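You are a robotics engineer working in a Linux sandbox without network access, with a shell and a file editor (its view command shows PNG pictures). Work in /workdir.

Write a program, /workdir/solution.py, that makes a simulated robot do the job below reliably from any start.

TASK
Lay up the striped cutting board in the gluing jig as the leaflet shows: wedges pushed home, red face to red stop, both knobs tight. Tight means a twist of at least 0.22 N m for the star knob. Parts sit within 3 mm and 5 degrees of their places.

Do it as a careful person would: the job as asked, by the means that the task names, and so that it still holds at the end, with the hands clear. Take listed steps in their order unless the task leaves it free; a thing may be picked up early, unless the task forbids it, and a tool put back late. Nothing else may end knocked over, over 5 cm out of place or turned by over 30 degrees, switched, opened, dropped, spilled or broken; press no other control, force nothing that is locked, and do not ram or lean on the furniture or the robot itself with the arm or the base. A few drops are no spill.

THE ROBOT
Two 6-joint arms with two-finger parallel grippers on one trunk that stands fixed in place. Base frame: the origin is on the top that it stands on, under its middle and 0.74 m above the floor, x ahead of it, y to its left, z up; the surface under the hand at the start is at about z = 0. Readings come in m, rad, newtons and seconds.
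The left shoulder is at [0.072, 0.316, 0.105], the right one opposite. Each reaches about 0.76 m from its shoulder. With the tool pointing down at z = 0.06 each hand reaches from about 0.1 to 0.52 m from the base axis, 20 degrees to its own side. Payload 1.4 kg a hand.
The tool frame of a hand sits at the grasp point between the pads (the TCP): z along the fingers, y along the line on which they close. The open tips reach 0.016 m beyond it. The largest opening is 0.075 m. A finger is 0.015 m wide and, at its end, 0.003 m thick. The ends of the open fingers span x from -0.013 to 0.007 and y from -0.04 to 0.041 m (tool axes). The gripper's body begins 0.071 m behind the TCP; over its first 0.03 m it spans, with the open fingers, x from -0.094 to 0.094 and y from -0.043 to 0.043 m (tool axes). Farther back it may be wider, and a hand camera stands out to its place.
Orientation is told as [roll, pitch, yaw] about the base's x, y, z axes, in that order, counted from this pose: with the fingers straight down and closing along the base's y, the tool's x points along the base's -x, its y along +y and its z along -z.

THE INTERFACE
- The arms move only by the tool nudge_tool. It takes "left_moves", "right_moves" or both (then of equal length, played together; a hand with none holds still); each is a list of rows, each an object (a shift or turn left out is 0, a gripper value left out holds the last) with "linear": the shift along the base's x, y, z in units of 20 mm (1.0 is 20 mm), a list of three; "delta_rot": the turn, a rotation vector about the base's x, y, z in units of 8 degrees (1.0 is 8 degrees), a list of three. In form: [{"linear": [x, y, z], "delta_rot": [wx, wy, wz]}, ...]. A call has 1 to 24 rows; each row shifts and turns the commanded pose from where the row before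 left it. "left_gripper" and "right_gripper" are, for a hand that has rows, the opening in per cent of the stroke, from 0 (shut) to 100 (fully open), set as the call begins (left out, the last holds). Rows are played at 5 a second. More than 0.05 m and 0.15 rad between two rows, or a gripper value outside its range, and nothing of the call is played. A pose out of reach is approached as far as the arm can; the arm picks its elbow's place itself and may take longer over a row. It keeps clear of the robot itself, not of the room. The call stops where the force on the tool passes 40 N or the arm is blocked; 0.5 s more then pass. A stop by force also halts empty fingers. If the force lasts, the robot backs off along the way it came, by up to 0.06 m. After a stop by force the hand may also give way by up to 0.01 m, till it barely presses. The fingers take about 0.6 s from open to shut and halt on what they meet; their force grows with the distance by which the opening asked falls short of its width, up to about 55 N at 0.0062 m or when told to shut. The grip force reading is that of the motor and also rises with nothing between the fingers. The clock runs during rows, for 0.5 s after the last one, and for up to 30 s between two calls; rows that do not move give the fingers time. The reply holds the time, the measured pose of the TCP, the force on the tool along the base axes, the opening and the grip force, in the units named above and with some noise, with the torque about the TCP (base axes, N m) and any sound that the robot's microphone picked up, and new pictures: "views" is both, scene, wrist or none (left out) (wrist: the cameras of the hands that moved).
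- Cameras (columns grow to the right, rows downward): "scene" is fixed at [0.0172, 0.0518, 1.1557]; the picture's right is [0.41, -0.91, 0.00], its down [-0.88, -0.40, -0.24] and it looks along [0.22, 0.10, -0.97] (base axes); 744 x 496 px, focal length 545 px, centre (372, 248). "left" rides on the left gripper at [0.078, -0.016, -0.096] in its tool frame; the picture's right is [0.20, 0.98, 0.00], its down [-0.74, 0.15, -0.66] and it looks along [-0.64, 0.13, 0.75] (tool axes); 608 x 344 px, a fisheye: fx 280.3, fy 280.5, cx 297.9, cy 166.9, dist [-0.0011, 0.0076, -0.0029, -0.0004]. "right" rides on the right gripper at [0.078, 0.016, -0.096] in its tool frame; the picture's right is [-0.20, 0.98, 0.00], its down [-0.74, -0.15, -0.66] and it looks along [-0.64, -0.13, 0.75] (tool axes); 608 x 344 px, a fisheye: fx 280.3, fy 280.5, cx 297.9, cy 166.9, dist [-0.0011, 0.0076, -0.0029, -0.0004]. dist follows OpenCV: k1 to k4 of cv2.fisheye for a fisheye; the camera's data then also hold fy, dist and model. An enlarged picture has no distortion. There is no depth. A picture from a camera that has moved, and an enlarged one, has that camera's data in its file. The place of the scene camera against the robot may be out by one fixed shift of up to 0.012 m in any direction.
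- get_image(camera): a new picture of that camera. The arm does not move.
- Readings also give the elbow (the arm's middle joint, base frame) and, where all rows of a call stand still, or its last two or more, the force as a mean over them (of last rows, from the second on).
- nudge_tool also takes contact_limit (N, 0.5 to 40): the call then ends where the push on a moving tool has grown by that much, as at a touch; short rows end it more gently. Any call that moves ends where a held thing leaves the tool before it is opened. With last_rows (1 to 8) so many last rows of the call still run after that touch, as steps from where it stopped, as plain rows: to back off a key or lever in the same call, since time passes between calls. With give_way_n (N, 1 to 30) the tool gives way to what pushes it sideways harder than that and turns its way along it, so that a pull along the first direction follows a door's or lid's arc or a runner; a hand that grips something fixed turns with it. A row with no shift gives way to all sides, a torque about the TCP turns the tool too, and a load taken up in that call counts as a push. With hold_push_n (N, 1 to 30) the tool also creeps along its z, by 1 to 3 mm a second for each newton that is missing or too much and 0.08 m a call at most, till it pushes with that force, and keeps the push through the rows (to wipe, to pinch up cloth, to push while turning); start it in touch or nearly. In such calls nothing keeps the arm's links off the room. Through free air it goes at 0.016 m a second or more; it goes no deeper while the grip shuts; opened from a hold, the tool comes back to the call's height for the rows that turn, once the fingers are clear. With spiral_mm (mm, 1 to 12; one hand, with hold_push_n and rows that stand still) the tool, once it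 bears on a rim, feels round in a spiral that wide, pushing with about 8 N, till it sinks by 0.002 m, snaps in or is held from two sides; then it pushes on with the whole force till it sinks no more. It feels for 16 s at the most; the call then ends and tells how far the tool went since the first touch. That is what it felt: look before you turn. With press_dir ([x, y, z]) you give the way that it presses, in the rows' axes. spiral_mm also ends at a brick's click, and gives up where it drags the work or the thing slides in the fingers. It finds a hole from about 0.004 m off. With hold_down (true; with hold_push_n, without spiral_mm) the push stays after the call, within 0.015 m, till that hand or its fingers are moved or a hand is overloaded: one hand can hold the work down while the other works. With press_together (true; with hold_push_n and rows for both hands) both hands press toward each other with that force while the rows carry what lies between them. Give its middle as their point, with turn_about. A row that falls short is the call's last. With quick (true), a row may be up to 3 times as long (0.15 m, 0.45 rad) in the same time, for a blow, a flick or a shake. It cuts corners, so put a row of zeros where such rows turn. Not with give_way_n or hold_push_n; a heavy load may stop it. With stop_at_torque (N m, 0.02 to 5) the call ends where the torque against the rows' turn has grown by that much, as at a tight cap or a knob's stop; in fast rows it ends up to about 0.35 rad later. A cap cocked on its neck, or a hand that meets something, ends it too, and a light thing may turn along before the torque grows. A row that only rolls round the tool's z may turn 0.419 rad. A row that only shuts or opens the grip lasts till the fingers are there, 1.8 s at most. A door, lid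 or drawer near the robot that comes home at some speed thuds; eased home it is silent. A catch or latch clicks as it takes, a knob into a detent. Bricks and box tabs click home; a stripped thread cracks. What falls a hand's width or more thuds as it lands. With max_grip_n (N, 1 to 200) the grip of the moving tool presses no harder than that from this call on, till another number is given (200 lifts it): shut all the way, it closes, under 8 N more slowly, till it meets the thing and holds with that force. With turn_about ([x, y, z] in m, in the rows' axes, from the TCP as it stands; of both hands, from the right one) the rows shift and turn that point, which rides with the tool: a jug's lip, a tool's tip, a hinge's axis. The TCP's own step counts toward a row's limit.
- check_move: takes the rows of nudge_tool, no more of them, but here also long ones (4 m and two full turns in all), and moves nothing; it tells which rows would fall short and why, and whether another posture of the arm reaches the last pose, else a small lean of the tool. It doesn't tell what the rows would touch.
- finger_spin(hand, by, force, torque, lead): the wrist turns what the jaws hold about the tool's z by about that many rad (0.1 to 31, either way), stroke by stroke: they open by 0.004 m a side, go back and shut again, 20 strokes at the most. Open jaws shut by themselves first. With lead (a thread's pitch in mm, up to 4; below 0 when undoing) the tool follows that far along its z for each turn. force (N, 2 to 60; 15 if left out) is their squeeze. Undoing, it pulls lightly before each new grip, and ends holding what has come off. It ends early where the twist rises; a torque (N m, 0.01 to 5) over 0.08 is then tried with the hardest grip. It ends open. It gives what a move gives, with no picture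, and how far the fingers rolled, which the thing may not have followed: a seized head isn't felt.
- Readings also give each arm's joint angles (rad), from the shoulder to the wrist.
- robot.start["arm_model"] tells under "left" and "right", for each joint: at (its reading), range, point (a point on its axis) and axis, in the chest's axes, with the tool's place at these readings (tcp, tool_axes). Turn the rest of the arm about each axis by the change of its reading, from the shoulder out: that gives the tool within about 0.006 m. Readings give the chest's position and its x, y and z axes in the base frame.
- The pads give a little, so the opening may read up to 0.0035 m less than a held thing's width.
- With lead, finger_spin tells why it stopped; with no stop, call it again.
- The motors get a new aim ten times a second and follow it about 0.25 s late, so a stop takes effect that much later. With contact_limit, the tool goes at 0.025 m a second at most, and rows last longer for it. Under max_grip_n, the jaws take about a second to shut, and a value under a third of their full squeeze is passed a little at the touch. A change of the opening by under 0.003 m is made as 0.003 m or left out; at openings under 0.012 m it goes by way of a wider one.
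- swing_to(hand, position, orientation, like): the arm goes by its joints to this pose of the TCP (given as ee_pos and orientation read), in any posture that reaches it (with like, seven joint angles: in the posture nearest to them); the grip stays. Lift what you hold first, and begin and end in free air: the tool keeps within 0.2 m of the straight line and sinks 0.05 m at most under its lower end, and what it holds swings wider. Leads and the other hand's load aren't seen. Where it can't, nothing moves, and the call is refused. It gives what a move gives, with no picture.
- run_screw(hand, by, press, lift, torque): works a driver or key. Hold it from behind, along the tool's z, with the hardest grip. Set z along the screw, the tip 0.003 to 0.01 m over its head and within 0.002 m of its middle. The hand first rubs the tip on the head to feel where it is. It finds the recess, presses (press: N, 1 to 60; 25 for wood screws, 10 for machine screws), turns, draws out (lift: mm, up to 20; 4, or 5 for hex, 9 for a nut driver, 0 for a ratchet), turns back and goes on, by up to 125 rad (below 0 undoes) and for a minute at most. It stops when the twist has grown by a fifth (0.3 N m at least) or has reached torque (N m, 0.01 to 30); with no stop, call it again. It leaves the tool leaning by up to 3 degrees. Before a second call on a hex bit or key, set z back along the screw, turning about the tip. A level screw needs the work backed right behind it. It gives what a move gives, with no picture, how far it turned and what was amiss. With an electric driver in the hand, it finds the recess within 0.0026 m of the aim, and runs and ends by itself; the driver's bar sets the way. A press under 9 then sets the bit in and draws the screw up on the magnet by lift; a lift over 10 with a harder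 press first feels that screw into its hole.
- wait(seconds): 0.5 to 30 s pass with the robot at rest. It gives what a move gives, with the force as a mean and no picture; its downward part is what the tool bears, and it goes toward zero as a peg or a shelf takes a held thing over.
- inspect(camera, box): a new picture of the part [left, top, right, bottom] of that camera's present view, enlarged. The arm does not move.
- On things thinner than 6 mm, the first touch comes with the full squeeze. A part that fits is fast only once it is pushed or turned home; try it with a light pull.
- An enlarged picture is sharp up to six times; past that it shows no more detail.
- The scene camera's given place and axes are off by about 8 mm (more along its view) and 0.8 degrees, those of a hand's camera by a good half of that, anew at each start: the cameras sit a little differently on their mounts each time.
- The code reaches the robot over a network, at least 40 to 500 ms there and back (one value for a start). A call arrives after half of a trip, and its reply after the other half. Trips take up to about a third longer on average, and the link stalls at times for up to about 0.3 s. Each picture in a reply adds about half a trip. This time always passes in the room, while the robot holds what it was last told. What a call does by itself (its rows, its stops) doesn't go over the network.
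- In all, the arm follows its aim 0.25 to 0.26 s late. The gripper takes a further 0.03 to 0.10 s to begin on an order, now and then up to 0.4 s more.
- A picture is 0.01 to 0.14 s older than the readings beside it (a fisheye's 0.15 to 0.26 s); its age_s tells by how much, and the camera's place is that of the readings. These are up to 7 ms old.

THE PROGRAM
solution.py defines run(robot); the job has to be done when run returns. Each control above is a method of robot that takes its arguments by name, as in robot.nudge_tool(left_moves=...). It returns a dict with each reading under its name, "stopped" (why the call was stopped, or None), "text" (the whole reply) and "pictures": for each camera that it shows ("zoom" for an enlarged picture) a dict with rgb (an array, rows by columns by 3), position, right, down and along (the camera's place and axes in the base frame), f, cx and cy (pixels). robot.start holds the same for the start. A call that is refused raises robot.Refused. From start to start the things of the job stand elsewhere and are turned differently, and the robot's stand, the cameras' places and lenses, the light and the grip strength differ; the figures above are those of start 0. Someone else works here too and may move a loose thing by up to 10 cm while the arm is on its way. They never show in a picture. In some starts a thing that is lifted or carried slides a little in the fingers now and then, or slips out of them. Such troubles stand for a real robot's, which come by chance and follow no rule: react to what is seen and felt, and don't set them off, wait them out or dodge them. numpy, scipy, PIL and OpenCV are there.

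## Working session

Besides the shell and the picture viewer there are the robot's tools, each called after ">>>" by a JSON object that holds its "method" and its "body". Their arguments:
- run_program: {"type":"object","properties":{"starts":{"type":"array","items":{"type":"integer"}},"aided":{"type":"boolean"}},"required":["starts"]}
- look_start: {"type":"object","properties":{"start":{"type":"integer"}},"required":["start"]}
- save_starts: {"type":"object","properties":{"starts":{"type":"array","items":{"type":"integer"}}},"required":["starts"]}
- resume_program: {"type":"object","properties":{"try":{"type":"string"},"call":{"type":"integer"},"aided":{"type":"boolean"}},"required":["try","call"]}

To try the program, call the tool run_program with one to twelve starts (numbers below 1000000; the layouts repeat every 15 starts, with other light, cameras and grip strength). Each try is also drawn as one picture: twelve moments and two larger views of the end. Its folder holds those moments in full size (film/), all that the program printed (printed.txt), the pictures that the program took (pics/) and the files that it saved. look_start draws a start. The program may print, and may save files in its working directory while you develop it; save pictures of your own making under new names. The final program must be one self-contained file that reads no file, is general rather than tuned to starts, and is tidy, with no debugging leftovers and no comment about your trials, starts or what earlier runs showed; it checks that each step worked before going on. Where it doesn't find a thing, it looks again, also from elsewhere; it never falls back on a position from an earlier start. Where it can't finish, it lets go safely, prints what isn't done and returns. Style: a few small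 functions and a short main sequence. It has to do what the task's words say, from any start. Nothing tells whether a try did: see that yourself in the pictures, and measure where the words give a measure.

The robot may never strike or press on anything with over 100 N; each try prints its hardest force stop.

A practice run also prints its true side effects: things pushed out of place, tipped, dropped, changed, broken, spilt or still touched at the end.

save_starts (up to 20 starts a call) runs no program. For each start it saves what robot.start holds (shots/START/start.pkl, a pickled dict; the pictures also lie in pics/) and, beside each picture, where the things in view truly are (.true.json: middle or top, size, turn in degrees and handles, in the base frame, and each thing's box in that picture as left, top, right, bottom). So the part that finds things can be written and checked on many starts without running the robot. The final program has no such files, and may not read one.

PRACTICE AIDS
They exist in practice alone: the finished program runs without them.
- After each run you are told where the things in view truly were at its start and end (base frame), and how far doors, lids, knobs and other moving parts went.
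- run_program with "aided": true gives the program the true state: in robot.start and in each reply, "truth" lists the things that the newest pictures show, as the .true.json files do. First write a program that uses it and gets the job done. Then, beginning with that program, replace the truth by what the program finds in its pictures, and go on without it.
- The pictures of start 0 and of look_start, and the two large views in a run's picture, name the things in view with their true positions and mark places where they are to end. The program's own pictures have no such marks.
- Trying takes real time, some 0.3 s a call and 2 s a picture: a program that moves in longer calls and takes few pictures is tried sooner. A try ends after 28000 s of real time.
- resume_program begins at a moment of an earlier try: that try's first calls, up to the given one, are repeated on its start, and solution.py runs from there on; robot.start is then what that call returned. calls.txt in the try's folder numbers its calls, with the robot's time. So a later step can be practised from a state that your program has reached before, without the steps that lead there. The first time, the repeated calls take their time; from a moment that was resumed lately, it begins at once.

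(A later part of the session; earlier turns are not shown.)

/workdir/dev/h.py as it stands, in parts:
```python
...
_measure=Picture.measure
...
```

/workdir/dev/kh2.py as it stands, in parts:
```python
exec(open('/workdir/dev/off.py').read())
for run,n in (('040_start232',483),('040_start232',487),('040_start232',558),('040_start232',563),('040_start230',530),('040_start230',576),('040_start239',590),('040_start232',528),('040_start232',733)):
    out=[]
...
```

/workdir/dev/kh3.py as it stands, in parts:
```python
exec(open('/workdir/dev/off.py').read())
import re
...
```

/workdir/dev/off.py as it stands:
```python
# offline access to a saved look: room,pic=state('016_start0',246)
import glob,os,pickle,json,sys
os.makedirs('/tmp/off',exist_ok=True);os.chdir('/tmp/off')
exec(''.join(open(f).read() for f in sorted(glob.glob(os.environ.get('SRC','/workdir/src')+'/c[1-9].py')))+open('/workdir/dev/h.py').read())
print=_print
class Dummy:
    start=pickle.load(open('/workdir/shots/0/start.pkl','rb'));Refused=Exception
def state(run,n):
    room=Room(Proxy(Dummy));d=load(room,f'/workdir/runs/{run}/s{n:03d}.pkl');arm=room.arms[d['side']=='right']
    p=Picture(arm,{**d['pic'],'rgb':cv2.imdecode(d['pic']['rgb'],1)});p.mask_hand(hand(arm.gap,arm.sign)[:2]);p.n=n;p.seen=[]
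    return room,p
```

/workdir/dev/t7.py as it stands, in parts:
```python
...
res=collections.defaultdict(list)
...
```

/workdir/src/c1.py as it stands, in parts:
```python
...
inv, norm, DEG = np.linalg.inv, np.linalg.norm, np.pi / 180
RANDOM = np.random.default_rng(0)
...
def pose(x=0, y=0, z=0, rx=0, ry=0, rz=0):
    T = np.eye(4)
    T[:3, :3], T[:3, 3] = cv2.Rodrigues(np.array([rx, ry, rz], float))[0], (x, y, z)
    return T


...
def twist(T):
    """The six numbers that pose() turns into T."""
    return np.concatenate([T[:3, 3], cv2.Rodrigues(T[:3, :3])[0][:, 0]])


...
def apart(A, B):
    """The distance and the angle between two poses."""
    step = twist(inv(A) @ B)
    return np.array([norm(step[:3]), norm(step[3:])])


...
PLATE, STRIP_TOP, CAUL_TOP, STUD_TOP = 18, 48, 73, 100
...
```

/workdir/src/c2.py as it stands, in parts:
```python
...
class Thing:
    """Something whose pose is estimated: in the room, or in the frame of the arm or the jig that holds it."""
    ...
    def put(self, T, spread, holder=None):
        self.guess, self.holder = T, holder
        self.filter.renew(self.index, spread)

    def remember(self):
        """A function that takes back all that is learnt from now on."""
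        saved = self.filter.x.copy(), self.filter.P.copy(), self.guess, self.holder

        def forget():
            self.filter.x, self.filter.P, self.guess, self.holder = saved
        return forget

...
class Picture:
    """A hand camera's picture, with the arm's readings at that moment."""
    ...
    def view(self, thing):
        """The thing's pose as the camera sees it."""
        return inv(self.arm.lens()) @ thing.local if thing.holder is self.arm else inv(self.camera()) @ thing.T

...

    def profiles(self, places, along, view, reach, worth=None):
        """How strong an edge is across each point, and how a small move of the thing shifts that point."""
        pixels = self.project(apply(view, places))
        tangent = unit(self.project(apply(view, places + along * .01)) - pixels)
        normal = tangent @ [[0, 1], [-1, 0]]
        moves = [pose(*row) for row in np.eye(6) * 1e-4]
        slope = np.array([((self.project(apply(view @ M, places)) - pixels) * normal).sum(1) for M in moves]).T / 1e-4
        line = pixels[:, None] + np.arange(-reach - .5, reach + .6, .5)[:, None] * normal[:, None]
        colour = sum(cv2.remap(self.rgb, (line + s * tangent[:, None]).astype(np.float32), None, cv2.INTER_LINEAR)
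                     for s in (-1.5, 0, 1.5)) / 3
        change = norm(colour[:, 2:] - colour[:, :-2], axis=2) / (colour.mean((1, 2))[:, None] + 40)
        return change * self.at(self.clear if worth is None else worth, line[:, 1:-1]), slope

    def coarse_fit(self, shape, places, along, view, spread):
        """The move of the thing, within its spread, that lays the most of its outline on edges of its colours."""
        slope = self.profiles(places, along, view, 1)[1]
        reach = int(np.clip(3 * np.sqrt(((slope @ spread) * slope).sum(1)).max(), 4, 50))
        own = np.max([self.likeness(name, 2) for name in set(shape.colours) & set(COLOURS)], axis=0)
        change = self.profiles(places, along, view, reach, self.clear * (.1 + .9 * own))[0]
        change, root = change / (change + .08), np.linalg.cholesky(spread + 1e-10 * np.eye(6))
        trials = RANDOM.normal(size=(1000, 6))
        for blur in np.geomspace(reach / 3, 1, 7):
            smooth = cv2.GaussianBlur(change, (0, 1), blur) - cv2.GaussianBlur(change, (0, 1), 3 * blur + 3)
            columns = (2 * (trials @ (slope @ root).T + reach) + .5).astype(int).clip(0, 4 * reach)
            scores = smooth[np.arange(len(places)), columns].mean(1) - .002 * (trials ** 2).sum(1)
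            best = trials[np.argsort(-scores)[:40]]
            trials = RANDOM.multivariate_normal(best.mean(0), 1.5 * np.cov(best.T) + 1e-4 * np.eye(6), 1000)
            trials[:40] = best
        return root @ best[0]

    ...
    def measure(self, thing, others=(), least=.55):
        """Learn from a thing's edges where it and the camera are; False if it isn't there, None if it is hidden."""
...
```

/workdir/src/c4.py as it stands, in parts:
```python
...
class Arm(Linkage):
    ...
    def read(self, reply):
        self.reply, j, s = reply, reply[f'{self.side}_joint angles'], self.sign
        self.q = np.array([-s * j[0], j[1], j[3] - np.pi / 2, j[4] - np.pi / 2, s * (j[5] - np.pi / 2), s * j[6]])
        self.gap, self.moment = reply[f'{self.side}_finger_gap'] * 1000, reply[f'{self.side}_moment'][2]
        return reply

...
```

```bash
cd /workdir && cat > dev/br.py <<'E'
exec(open('/workdir/dev/off.py').read())
import inspect as I
src=open('/workdir/src/c2.py').read()
a=src.index('    def profiles');b=src.index('    def coarse_fit')
import textwrap
def variant(cap):
    t=textwrap.dedent(src[a:b]).replace("(colour.mean((1, 2))[:, None] + 40)",f"(colour.mean((1, 2))[:, None] + 40).clip(0,{cap})")
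    g={};exec(t,globals(),g);Picture.profiles=g['profiles']
for cap in (400,220,180,150):
    variant(cap);out=[]
    for run,n in (('042_start247',101),('042_start247',142),('040_start232',97),('040_start232',272),('039_start223',233)):
        room,pic=state(run,n);arm=pic.arm;part=arm.held;L=part.local
        part.put(L,(2.5,.7,2,.01,.03,.007),arm);pic.measure(part,room.things,.3)
        s=pic.share;mv=twist(inv(L)@part.local)*(1,1,1,57.3,57.3,57.3)
        pic.measure(room.jig,room.things,.3);j=pic.share
        # phantoms on the bare plate
        ph=[]
        for x in (-90,-110,-130,-150) if n<200 else ():
            t=Thing(room.filter,'maple');t.put(pose(x,0,PLATE,rz=np.pi/2),(3,2.5,2.5,.02,.025,.015),room.jig);pic.measure(t,room.things,2);ph.append(round(pic.share or 0,2))
        print(cap,run,n,'share %.2f jig %.2f'%(s,j),mv.round(1),ph)
E
OMP_NUM_THREADS=1 python3 dev/br.py 2>&1 | grep -v measure
```

```text
400 042_start247 101 share 0.48 jig 0.96 [ 0.5  1.2  0.4  0.2  0.3 -0.6] [np.float64(0.02), np.float64(0.01), np.float64(0.22), np.float64(0.07)]
400 042_start247 142 share 0.54 jig 0.93 [ 0.6  1.3  0.3  0.2  0.3 -0.4] [np.float64(0.02), 0, np.float64(0.22), np.float64(0.04)]
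400 040_start232 97 share 0.68 jig 0.88 [ 0.   0.  -0.5 -0.  -0.4 -0.1] [0, 0, np.float64(0.21), np.float64(0.05)]
400 040_start232 272 share 0.70 jig 0.83 [ 1.1  0.3 -0.1 -0.2 -0.  -0.3] []
400 039_start223 233 share 0.66 jig 0.90 [-0.  -0.2 -0.2  0.1  0.3  0.3] []
220 042_start247 101 share 0.48 jig 0.96 [ 0.5  1.2  0.4  0.2  0.3 -0.6] [np.float64(0.02), 0, np.float64(0.23), np.float64(0.04)]
220 042_start247 142 share 0.55 jig 0.94 [ 0.6  1.3  0.2  0.2  0.2 -0.4] [np.float64(0.02), 0, np.float64(0.23), np.float64(0.05)]
220 040_start232 97 share 0.85 jig 0.90 [ 0.   0.  -0.4 -0.1 -0.4 -0.1] [0, 0, np.float64(0.21), np.float64(0.05)]
220 040_start232 272 share 0.70 jig 0.84 [ 1.1  0.3 -0.1 -0.2  0.  -0.2] []
220 039_start223 233 share 0.73 jig 0.89 [-0.2 -0.1 -1.1 -0.   0.8  0.4] []
180 042_start247 101 share 0.85 jig 0.96 [-0.3  0.   0.2 -0.  -0.  -0. ] [np.float64(0.02), np.float64(0.01), np.float64(0.24), np.float64(0.03)]
180 042_start247 142 share 0.83 jig 0.94 [ 0.   0.1 -0.2  0.  -0.2  0.1] [np.float64(0.02), 0, np.float64(0.24), np.float64(0.04)]
180 040_start232 97 share 1.00 jig 0.88 [-0.1  0.  -0.3 -0.  -0.3 -0.1] [0, 0, np.float64(0.23), np.float64(0.04)]
180 040_start232 272 share 0.70 jig 0.83 [ 1.1  0.3 -0.1 -0.2  0.  -0.2] []
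180 039_start223 233 share 0.66 jig 0.89 [-0.  -0.2 -0.2  0.1  0.3  0.3] []
150 042_start247 101 share 0.98 jig 0.96 [-0.3  0.   0.1 -0.  -0.  -0. ] [np.float64(0.02), np.float64(0.01), np.float64(0.26), np.float64(0.05)]
150 042_start247 142 share 0.92 jig 0.95 [ 0.   0.1 -0.2  0.  -0.2  0.1] [np.float64(0.06), np.float64(0.01), np.float64(0.25), np.float64(0.05)]
150 040_start232 97 share 0.99 jig 0.89 [ 0.   0.  -0.3 -0.1 -0.3 -0.1] [0, 0, np.float64(0.25), np.float64(0.06)]
150 040_start232 272 share 0.71 jig 0.83 [ 0.1  0.3 -0.1  0.  -0.  -0.1] []
150 039_start223 233 share 0.66 jig 0.89 [-0.  -0.2 -0.2  0.1  0.3  0.3] []
```

```bash
cd /workdir && cat > dev/br2.py <<'E'
exec(open('/workdir/dev/off.py').read())
import textwrap,random
src=open('/workdir/dev/old/src_i/c2.py').read()
a=src.index('    def profiles');b=src.index('    def coarse_fit')
V={}
for cap in (400,160):
    t=textwrap.dedent(src[a:b]).replace("(colour.mean((1, 2))[:, None] + 40)",f"(colour.mean((1, 2))[:, None] + 40).clip(0,{cap})")
    g={};exec(t,globals(),g);V[cap]=g['profiles']
files=sorted(glob.glob('/workdir/runs/040_start*/s[0-9]*.pkl')+glob.glob('/workdir/runs/039_start*/s[0-9]*.pkl')+glob.glob('/workdir/runs/042_start*/s[0-9]*.pkl'))
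random.seed(1);random.shuffle(files);part=int(sys.argv[1]);res=collections.defaultdict(list);t0=time.time()
for f in files[part::2]:
    if time.time()-t0>420: break
    run,n=f.split('/')[-2],int(f.split('/')[-1][1:-4])
    if n<45: continue
    room,pic=state(run,n)
    for t in room.things:
        if t.kind in('leaflet','tub') or norm(pic.view(t)[:3,3])>330: continue
        o=[]
        for cap in (400,160):
            Picture.profiles=V[cap];RANDOM=np.random.default_rng(0);forget=t.remember()
            if t.holder is pic.arm: t.put(t.local,(2.5,.7,2,.01,.03,.007),pic.arm)
            r=_measure(pic,t,room.things,.55);o.append((pic.share,pic.view(t)));forget()
        if o[0][0] is not None and o[1][0] is not None:
            d=apart(o[0][1],o[1][1]);res[t.kind].append((o[0][0],o[1][0],d[0]))
            if max(o[0][0],o[1][0])>.55 and (d[0]>2 or o[1][0]<o[0][0]-.08): print(run,n,t.kind,'%.2f %.2f d %.1f'%(o[0][0],o[1][0],d[0]))
for k,v in res.items():
    v=np.array(v);good=v[:,0]>.55;bad=v[:,0]<.45
    print(k,len(v),'good %.3f->%.3f'%tuple(v[good,:2].mean(0)),'d med %.2f'%np.median(v[good,2]),'bad',bad.sum(),'%.2f->%.2f'%tuple(v[bad,:2].mean(0)) if bad.any() else '','newly passing',(bad&(v[:,1]>.55)).sum())
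E
export OMP_NUM_THREADS=1; python3 dev/br2.py 0 > dev/o1 2>&1 & python3 dev/br2.py 1 > dev/o2 2>&1; wait; cat dev/o1 dev/o2 | cut -c1-140
```

```text
039_start223 421 jig 0.93 0.66 d 1.0
040_start227 387 caul 0.99 0.81 d 0.8
039_start218 123 walnut 1.00 0.93 d 2.7
039_start224 391 jig 0.83 0.58 d 1.2
040_start235 483 caul 0.96 0.70 d 0.8
040_start230 482 jig 0.94 0.49 d 2.0
040_start239 459 caul 0.98 0.88 d 0.8
039_start221 315 cherry 0.99 0.89 d 1.5
039_start219 166 jig 0.86 0.73 d 0.8
040_start237 72 jig 0.90 0.82 d 0.7
039_start218 473 walnut 1.00 0.93 d 2.2
040_start230 308 jig 0.88 0.76 d 0.5
040_start235 103 walnut 1.00 0.58 d 1.5
040_start226 163 jig 0.94 0.52 d 3.3
040_start226 163 maple 0.53 0.55 d 3.0
039_start224 129 maple 0.48 0.57 d 2.1
039_start210 128 jig 0.86 0.73 d 1.0
039_start219 278 jig 0.79 0.59 d 1.1
039_start223 350 jig 0.84 0.69 d 0.9
039_start211 727 jig 0.95 0.67 d 2.4
039_start223 128 walnut 0.99 0.36 d 1.1
040_start231 121 jig 0.87 0.63 d 1.7
039_start223 162 jig 0.89 0.79 d 1.0
040_start227 74 jig 0.91 0.77 d 1.3
039_start213 465 walnut 0.97 0.88 d 1.3
040_start227 97 walnut 1.00 0.82 d 0.7
039_start217 107 jig 0.79 0.53 d 2.7
040_start231 314 jig 0.84 0.73 d 0.9
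039_start224 432 cherry 0.91 0.80 d 1.8
040_start237 293 jig 0.81 0.64 d 1.3
040_start230 168 padauk 0.63 0.29 d 1.0
040_start231 365 jig 0.81 0.62 d 1.5
039_start218 549 jig 0.98 0.75 d 1.3
040_start231 413 jig 0.96 0.51 d 1.8
039_start221 73 jig 0.92 0.75 d 1.2
039_start210 332 caul 0.96 0.59 d 0.8
039_start211 786 cherry 0.91 0.52 d 4.0
039_start217 718 jig 0.94 0.64 d 1.2
039_start210 377 walnut 0.98 0.74 d 1.5
039_start217 740 caul 0.96 0.39 d 2.0
040_start230 161 jig 0.82 0.73 d 1.0
040_start235 86 jig 0.94 0.75 d 1.7
040_start226 430 walnut 0.96 0.81 d 1.2
040_start232 145 jig 0.77 0.68 d 0.8
039_start219 387 jig 0.95 0.72 d 0.8
039_start213 362 jig 0.98 0.46 d 4.6
039_start219 554 walnut 0.96 0.75 d 2.1
040_start239 552 caul 0.71 0.29 d 3.0
039_start214 236 jig 0.82 0.61 d 2.4
039_start214 236 maple 0.81 0.72 d 0.7
039_start217 361 jig 0.91 0.77 d 0.8
039_start223 461 caul 0.98 0.34 d 1.8
040_start239 601 wedge 0.89 0.67 d 1.2
040_start230 478 walnut 1.00 0.78 d 1.7
039_start219 572 wedge 0.95 0.28 d 3.0
040_start237 441 jig 0.97 0.87 d 1.0
040_start239 507 jig 0.89 0.64 d 2.4
039_start221 902 jig 0.98 0.86 d 1.4
039_start211 159 jig 0.88 0.40 d 2.7
040_start232 722 jig 0.76 0.23 d 1.4
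039_start217 802 jig 0.81 0.69 d 2.6
039_start217 390 caul 0.88 0.68 d 0.5
039_start223 531 jig 0.96 0.79 d 1.2
039_start211 771 jig 0.98 0.46 d 3.0
040_start226 59 maple 0.97 0.86 d 0.9
040_start239 172 jig 0.87 0.69 d 1.2
039_start217 791 wedge 0.94 0.53 d 2.7
039_start224 404 jig 0.87 0.34 d 2.2
039_start223 191 padauk 0.81 0.65 d 1.0
040_start232 719 jig 1.00 0.92 d 1.2
039_start221 270 jig 0.81 0.73 d 0.9
040_start227 869 jig 0.97 0.57 d 1.9
040_start232 1121 caul 0.91 0.21 d 4.1
039_start218 347 jig 1.00 0.05 d 3.4
040_start239 129 jig 0.83 0.58 d 2.0
039_start213 283 jig 0.84 0.63 d 1.2
040_start226 327 caul 0.99 0.77 d 2.8
040_start230 374 jig 0.95 0.61 d 1.0
039_start214 546 jig 0.98 0.85 d 1.0
040_start237 549 jig 0.97 0.60 d 1.3
040_start235 136 jig 0.87 0.64 d 1.5
040_start239 450 caul 0.95 0.10 d 2.6
039_start211 553 jig 0.92 0.81 d 0.8
039_start213 129 jig 0.87 0.62 d 1.4
039_start211 541 jig 0.94 0.41 d 3.9
039_start211 144 maple 0.88 0.85 d 2.8
039_start211 59 maple 0.98 0.08 d 2.0
039_start211 342 jig 0.91 0.65 d 0.7
039_start211 680 walnut 0.97 0.95 d 2.7
039_start217 772 jig 0.92 0.53 d 2.7
039_start224 572 jig 0.76 0.47 d 2.5
039_start211 550 walnut 0.91 0.00 d 4.1
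039_start223 613 jig 0.97 0.63 d 1.2
040_start239 546 caul 0.59 0.51 d 2.0
040_start237 881 caul 0.74 0.62 d 1.1
039_start213 105 walnut 1.00 0.33 d 2.3
040_start237 438 walnut 1.00 0.88 d 1.1
040_start237 529 wedge 1.00 0.50 d 1.7
039_start217 163 jig 0.87 0.68 d 1.1
039_start218 57 padauk 1.00 0.00 d 1.9
040_start232 516 jig 0.97 0.77 d 1.9
040_start232 516 walnut 0.59 0.52 d 2.1
040_start237 341 wedge 0.90 0.80 d 0.9
039_start223 254 caul 0.97 0.36 d 2.8
040_start239 270 maple 0.87 0.78 d 1.1
039_start219 563 walnut 0.97 0.97 d 3.8
039_start211 718 jig 0.83 0.64 d 2.1
039_start218 309 jig 0.89 0.40 d 1.6
042_start247 138 padauk 1.00 0.53 d 1.3
039_start213 241 jig 0.85 0.74 d 1.2
039_start211 789 wedge 0.97 0.33 d 4.2
040_start230 121 jig 0.85 0.71 d 0.9
039_start217 205 jig 1.00 0.76 d 1.8
040_start231 425 jig 0.78 0.66 d 0.6
040_start231 425 maple 1.00 0.90 d 0.0
039_start224 385 walnut 0.98 0.40 d 2.2
039_start210 107 cherry 1.00 0.12 d 1.3
040_start239 492 jig 0.95 0.83 d 1.1
039_start210 384 caul 1.00 0.56 d 3.2
040_start237 396 walnut 0.96 0.88 d 2.6
039_start211 235 maple 1.00 0.09 d 2.0
039_start210 240 jig 0.76 0.55 d 2.4
039_start217 257 jig 0.87 0.49 d 1.9
040_start226 916 jig 0.97 0.74 d 1.3
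039_start211 611 wedge 0.88 0.31 d 3.0
040_start226 352 jig 0.95 0.49 d 1.6
039_start219 569 wedge 0.97 0.31 d 2.3
039_start218 95 walnut 0.93 0.24 d 1.9
jig 227 good 0.894->0.810 d med 0.55 bad 0  newly passing 0
maple 503 good 0.941->0.937 d med 0.01 bad 23 0.11->0.19 newly passing 0
cherry 517 good 0.933->0.930 d med 0.01 bad 19 0.21->0.23 newly passing 0
walnut 242 good 0.957->0.931 d med 0.01 bad 13 0.22->0.24 newly passing 0
padauk 242 good 0.934->0.925 d med 0.01 bad 14 0.23->0.27 newly passing 0
wedge 390 good 0.920->0.909 d med 0.01 bad 21 0.25->0.24 newly passing 0
caul 209 good 0.916->0.884 d med 0.02 bad 21 0.26->0.26 newly passing 0
knob 287 good 0.884->0.883 d med 0.00 bad 34 0.35->0.36 newly passing 0
039_start221 238 maple 0.66 0.42 d 0.9
039_start211 401 jig 0.94 0.85 d 0.8
039_start219 331 jig 0.86 0.25 d 1.6
039_start214 156 jig 0.91 0.60 d 2.3
040_start232 545 caul 0.94 0.28 d 1.9
040_start227 300 jig 0.85 0.61 d 1.4
040_start237 256 jig 0.83 0.42 d 1.8
039_start219 89 jig 0.75 0.62 d 1.0
039_start211 795 jig 0.90 0.81 d 0.7
040_start230 576 jig 1.00 0.42 d 1.4
039_start214 167 jig 0.88 0.56 d 2.2
039_start219 361 caul 0.98 0.90 d 0.7
039_start221 84 jig 0.83 0.50 d 2.0
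039_start211 559 wedge 1.00 0.54 d 4.9
039_start211 389 caul 0.99 0.35 d 1.4
039_start224 185 walnut 1.00 0.67 d 0.4
040_start227 420 walnut 0.96 0.52 d 1.7
040_start232 283 walnut 1.00 0.90 d 0.8
040_start235 410 walnut 0.98 0.80 d 1.2
039_start223 410 caul 1.00 0.82 d 2.4
040_start226 537 jig 0.94 0.75 d 2.1
040_start235 364 caul 0.98 0.85 d 4.7
040_start227 122 jig 0.90 0.71 d 1.2
040_start237 520 wedge 0.91 0.70 d 1.9
039_start210 289 jig 0.97 0.46 d 2.2
040_start230 91 walnut 1.00 0.86 d 1.5
039_start214 248 jig 0.84 0.66 d 1.2
040_start226 336 caul 1.00 0.58 d 1.5
039_start224 557 jig 0.95 0.33 d 3.1
040_start227 133 walnut 1.00 0.92 d 1.5
040_start226 284 jig 0.78 0.36 d 1.8
039_start223 92 walnut 0.99 0.07 d 1.9
040_start239 421 walnut 1.00 0.86 d 1.6
039_start211 382 caul 0.98 0.88 d 0.9
040_start239 398 jig 0.81 0.71 d 1.1
040_start231 308 jig 0.88 0.36 d 2.4
040_start226 399 caul 1.00 0.90 d 1.3
039_start217 412 caul 1.00 0.78 d 2.8
039_start211 436 jig 0.88 0.80 d 0.5
039_start218 876 jig 0.98 0.72 d 1.3
040_start232 427 jig 0.89 0.68 d 1.0
039_start218 51 padauk 0.65 0.49 d 1.0
039_start218 119 jig 0.89 0.76 d 1.0
039_start211 74 jig 0.88 0.79 d 1.8
040_start232 1118 jig 0.98 0.77 d 1.1
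040_start231 83 jig 0.85 0.66 d 0.9
039_start219 965 jig 0.99 0.90 d 1.4
039_start210 134 walnut 0.99 0.83 d 1.1
039_start221 460 walnut 0.97 0.82 d 2.7
040_start237 220 jig 0.85 0.65 d 1.4
040_start227 289 jig 0.82 0.58 d 2.0
039_start214 343 jig 0.93 0.33 d 2.7
039_start210 450 jig 0.84 0.59 d 0.9
039_start223 381 jig 0.87 0.77 d 0.5
039_start223 392 jig 0.84 0.53 d 1.6
039_start217 480 jig 1.00 0.68 d 3.5
040_start239 503 walnut 1.00 0.74 d 1.9
040_start232 356 jig 0.89 0.74 d 1.0
039_start221 397 caul 1.00 0.91 d 2.3
040_start226 53 padauk 1.00 0.70 d 2.3
040_start230 329 walnut 1.00 0.11 d 2.1
039_start221 539 jig 0.94 0.75 d 1.2
040_start227 304 wedge 1.00 0.21 d 4.1
040_start239 496 jig 0.97 0.72 d 1.0
039_start211 335 jig 0.94 0.37 d 2.6
039_start213 208 maple 0.98 0.92 d 2.9
039_start217 435 jig 0.95 0.50 d 1.4
039_start221 99 walnut 0.76 0.30 d 1.4
039_start217 375 jig 0.91 0.76 d 0.7
039_start221 527 jig 0.87 0.44 d 1.5
039_start214 91 jig 0.85 0.66 d 1.2
040_start239 611 jig 0.90 0.53 d 3.8
039_start211 302 jig 0.80 0.71 d 0.8
039_start210 430 jig 0.95 0.70 d 1.1
040_start231 201 jig 0.81 0.64 d 1.1
040_start227 542 jig 0.96 0.81 d 0.7
039_start214 459 walnut 0.97 0.81 d 1.4
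039_start218 206 maple 0.99 0.10 d 2.1
040_start226 75 jig 0.95 0.83 d 1.0
039_start219 359 caul 0.99 0.46 d 3.1
039_start214 446 walnut 0.97 0.79 d 1.6
039_start217 1310 caul 0.86 0.25 d 3.6
039_start224 626 jig 0.77 0.47 d 1.7
040_start226 469 walnut 1.00 0.77 d 1.6
039_start210 276 jig 0.98 0.76 d 1.6
040_start239 409 jig 0.81 0.47 d 1.4
039_start211 189 padauk 1.00 0.79 d 3.7
039_start218 125 walnut 1.00 0.90 d 1.8
040_start235 178 jig 0.88 0.51 d 2.0
039_start211 183 jig 0.79 0.52 d 1.4
039_start224 171 jig 0.87 0.69 d 1.2
040_start227 400 caul 1.00 0.40 d 3.1
039_start217 509 caul 0.89 0.45 d 4.9
040_start230 641 jig 0.98 0.51 d 1.7
039_start224 428 walnut 1.00 0.81 d 2.4
039_start221 124 jig 0.88 0.78 d 0.7
039_start223 195 padauk 0.93 0.95 d 2.2
039_start224 176 walnut 0.95 1.00 d 3.0
040_start232 691 jig 0.76 0.61 d 0.6
040_start227 135 walnut 1.00 0.89 d 1.2
040_start227 341 jig 0.90 0.80 d 0.7
040_start230 277 jig 0.80 0.64 d 1.3
039_start211 823 caul 0.80 0.33 d 2.2
039_start217 693 jig 0.80 0.67 d 3.2
039_start224 473 walnut 1.00 0.92 d 3.0
039_start221 406 caul 1.00 0.35 d 1.9
040_start230 497 walnut 0.97 0.83 d 1.2
040_start232 522 jig 0.92 0.43 d 2.2
039_start211 397 jig 0.94 0.58 d 1.7
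040_start230 601 jig 0.85 0.46 d 2.3
039_start213 436 caul 0.99 0.20 d 2.1
040_start226 244 maple 1.00 0.18 d 1.2
040_start235 432 walnut 0.98 0.85 d 1.4
039_start219 321 jig 0.80 0.54 d 2.9
039_start210 591 jig 0.95 0.67 d 3.0
039_start223 934 jig 0.98 0.89 d 0.5
040_start227 510 caul 0.97 0.82 d 0.8
039_start219 635 jig 0.98 0.71 d 1.6
040_start231 325 jig 0.94 0.73 d 2.4
039_start210 921 jig 0.94 0.52 d 2.9
039_start224 498 maple 0.91 1.00 d 2.1
039_start224 623 jig 0.88 0.72 d 1.1
039_start217 871 knob 1.00 0.57 d 3.6
039_start218 360 jig 1.00 0.18 d 1.4
039_start219 205 jig 0.76 0.50 d 1.4
040_start231 447 jig 1.00 0.87 d 1.7
039_start211 682 walnut 1.00 0.90 d 1.4
039_start219 576 walnut 0.97 0.76 d 1.3
039_start219 576 padauk 0.96 0.83 d 2.2
039_start210 103 walnut 1.00 0.50 d 1.0
040_start230 88 walnut 1.00 0.88 d 4.1
039_start211 608 jig 0.87 0.52 d 3.6
maple 503 good 0.928->0.926 d med 0.01 bad 25 0.17->0.22 newly passing 0
cherry 495 good 0.927->0.928 d med 0.01 bad 30 0.19->0.23 newly passing 0
wedge 355 good 0.925->0.921 d med 0.01 bad 15 0.25->0.25 newly passing 0
walnut 266 good 0.957->0.931 d med 0.01 bad 11 0.21->0.23 newly passing 0
padauk 256 good 0.933->0.931 d med 0.01 bad 13 0.27->0.30 newly passing 0
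caul 194 good 0.915->0.874 d med 0.02 bad 15 0.17->0.19 newly passing 0
knob 292 good 0.882->0.880 d med 0.00 bad 36 0.34->0.34 newly passing 0
jig 243 good 0.894->0.804 d med 0.50 bad 0  newly passing 0
```

```bash
cd /workdir; md5sum solution.py dev/old/final_041.py; cat dev/br2.py; grep -n "+ 40" src/*.py
```

```text
7721f3c5f8a956bd3fc9e9c2ec3ffe46  solution.py
7721f3c5f8a956bd3fc9e9c2ec3ffe46  dev/old/final_041.py
exec(open('/workdir/dev/off.py').read())
import textwrap,random
src=open('/workdir/dev/old/src_i/c2.py').read()
a=src.index('    def profiles');b=src.index('    def coarse_fit')
V={}
for cap in (400,160):
    t=textwrap.dedent(src[a:b]).replace("(colour.mean((1, 2))[:, None] + 40)",f"(colour.mean((1, 2))[:, None] + 40).clip(0,{cap})")
    g={};exec(t,globals(),g);V[cap]=g['profiles']
files=sorted(glob.glob('/workdir/runs/040_start*/s[0-9]*.pkl')+glob.glob('/workdir/runs/039_start*/s[0-9]*.pkl')+glob.glob('/workdir/runs/042_start*/s[0-9]*.pkl'))
random.seed(1);random.shuffle(files);part=int(sys.argv[1]);res=collections.defaultdict(list);t0=time.time()
for f in files[part::2]:
    if time.time()-t0>420: break
    run,n=f.split('/')[-2],int(f.split('/')[-1][1:-4])
    if n<45: continue
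    room,pic=state(run,n)
    for t in room.things:
        if t.kind in('leaflet','tub') or norm(pic.view(t)[:3,3])>330: continue
        o=[]
        for cap in (400,160):
            Picture.profiles=V[cap];RANDOM=np.random.default_rng(0);forget=t.remember()
            if t.holder is pic.arm: t.put(t.local,(2.5,.7,2,.01,.03,.007),pic.arm)
            r=_measure(pic,t,room.things,.55);o.append((pic.share,pic.view(t)));forget()
        if o[0][0] is not None and o[1][0] is not None:
            d=apart(o[0][1],o[1][1]);res[t.kind].append((o[0][0],o[1][0],d[0]))
            if max(o[0][0],o[1][0])>.55 and (d[0]>2 or o[1][0]<o[0][0]-.08): print(run,n,t.kind,'%.2f %.2f d %.1f'%(o[0][0],o[1][0],d[0]))
for k,v in res.items():
    v=np.array(v);good=v[:,0]>.55;bad=v[:,0]<.45
    print(k,len(v),'good %.3f->%.3f'%tuple(v[good,:2].mean(0)),'d med %.2f'%np.median(v[good,2]),'bad',bad.sum(),'%.2f->%.2f'%tuple(v[bad,:2].mean(0)) if bad.any() else '','newly passing',(bad&(v[:,1]>.55)).sum())
src/c2.py:242:        down, right = np.gradient(self.rgb, axis=(0, 1)) / (self.rgb.mean(2, keepdims=True) + 40)
src/c2.py:310:        change = norm(colour[:, 2:] - colour[:, :-2], axis=2) / (colour.mean((1, 2))[:, None] + 40)
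src/c4.py:154:            if all(leeway(q) > min(17, *[room - 1 + 40 * norm(q - end) for end, room in ends])
```

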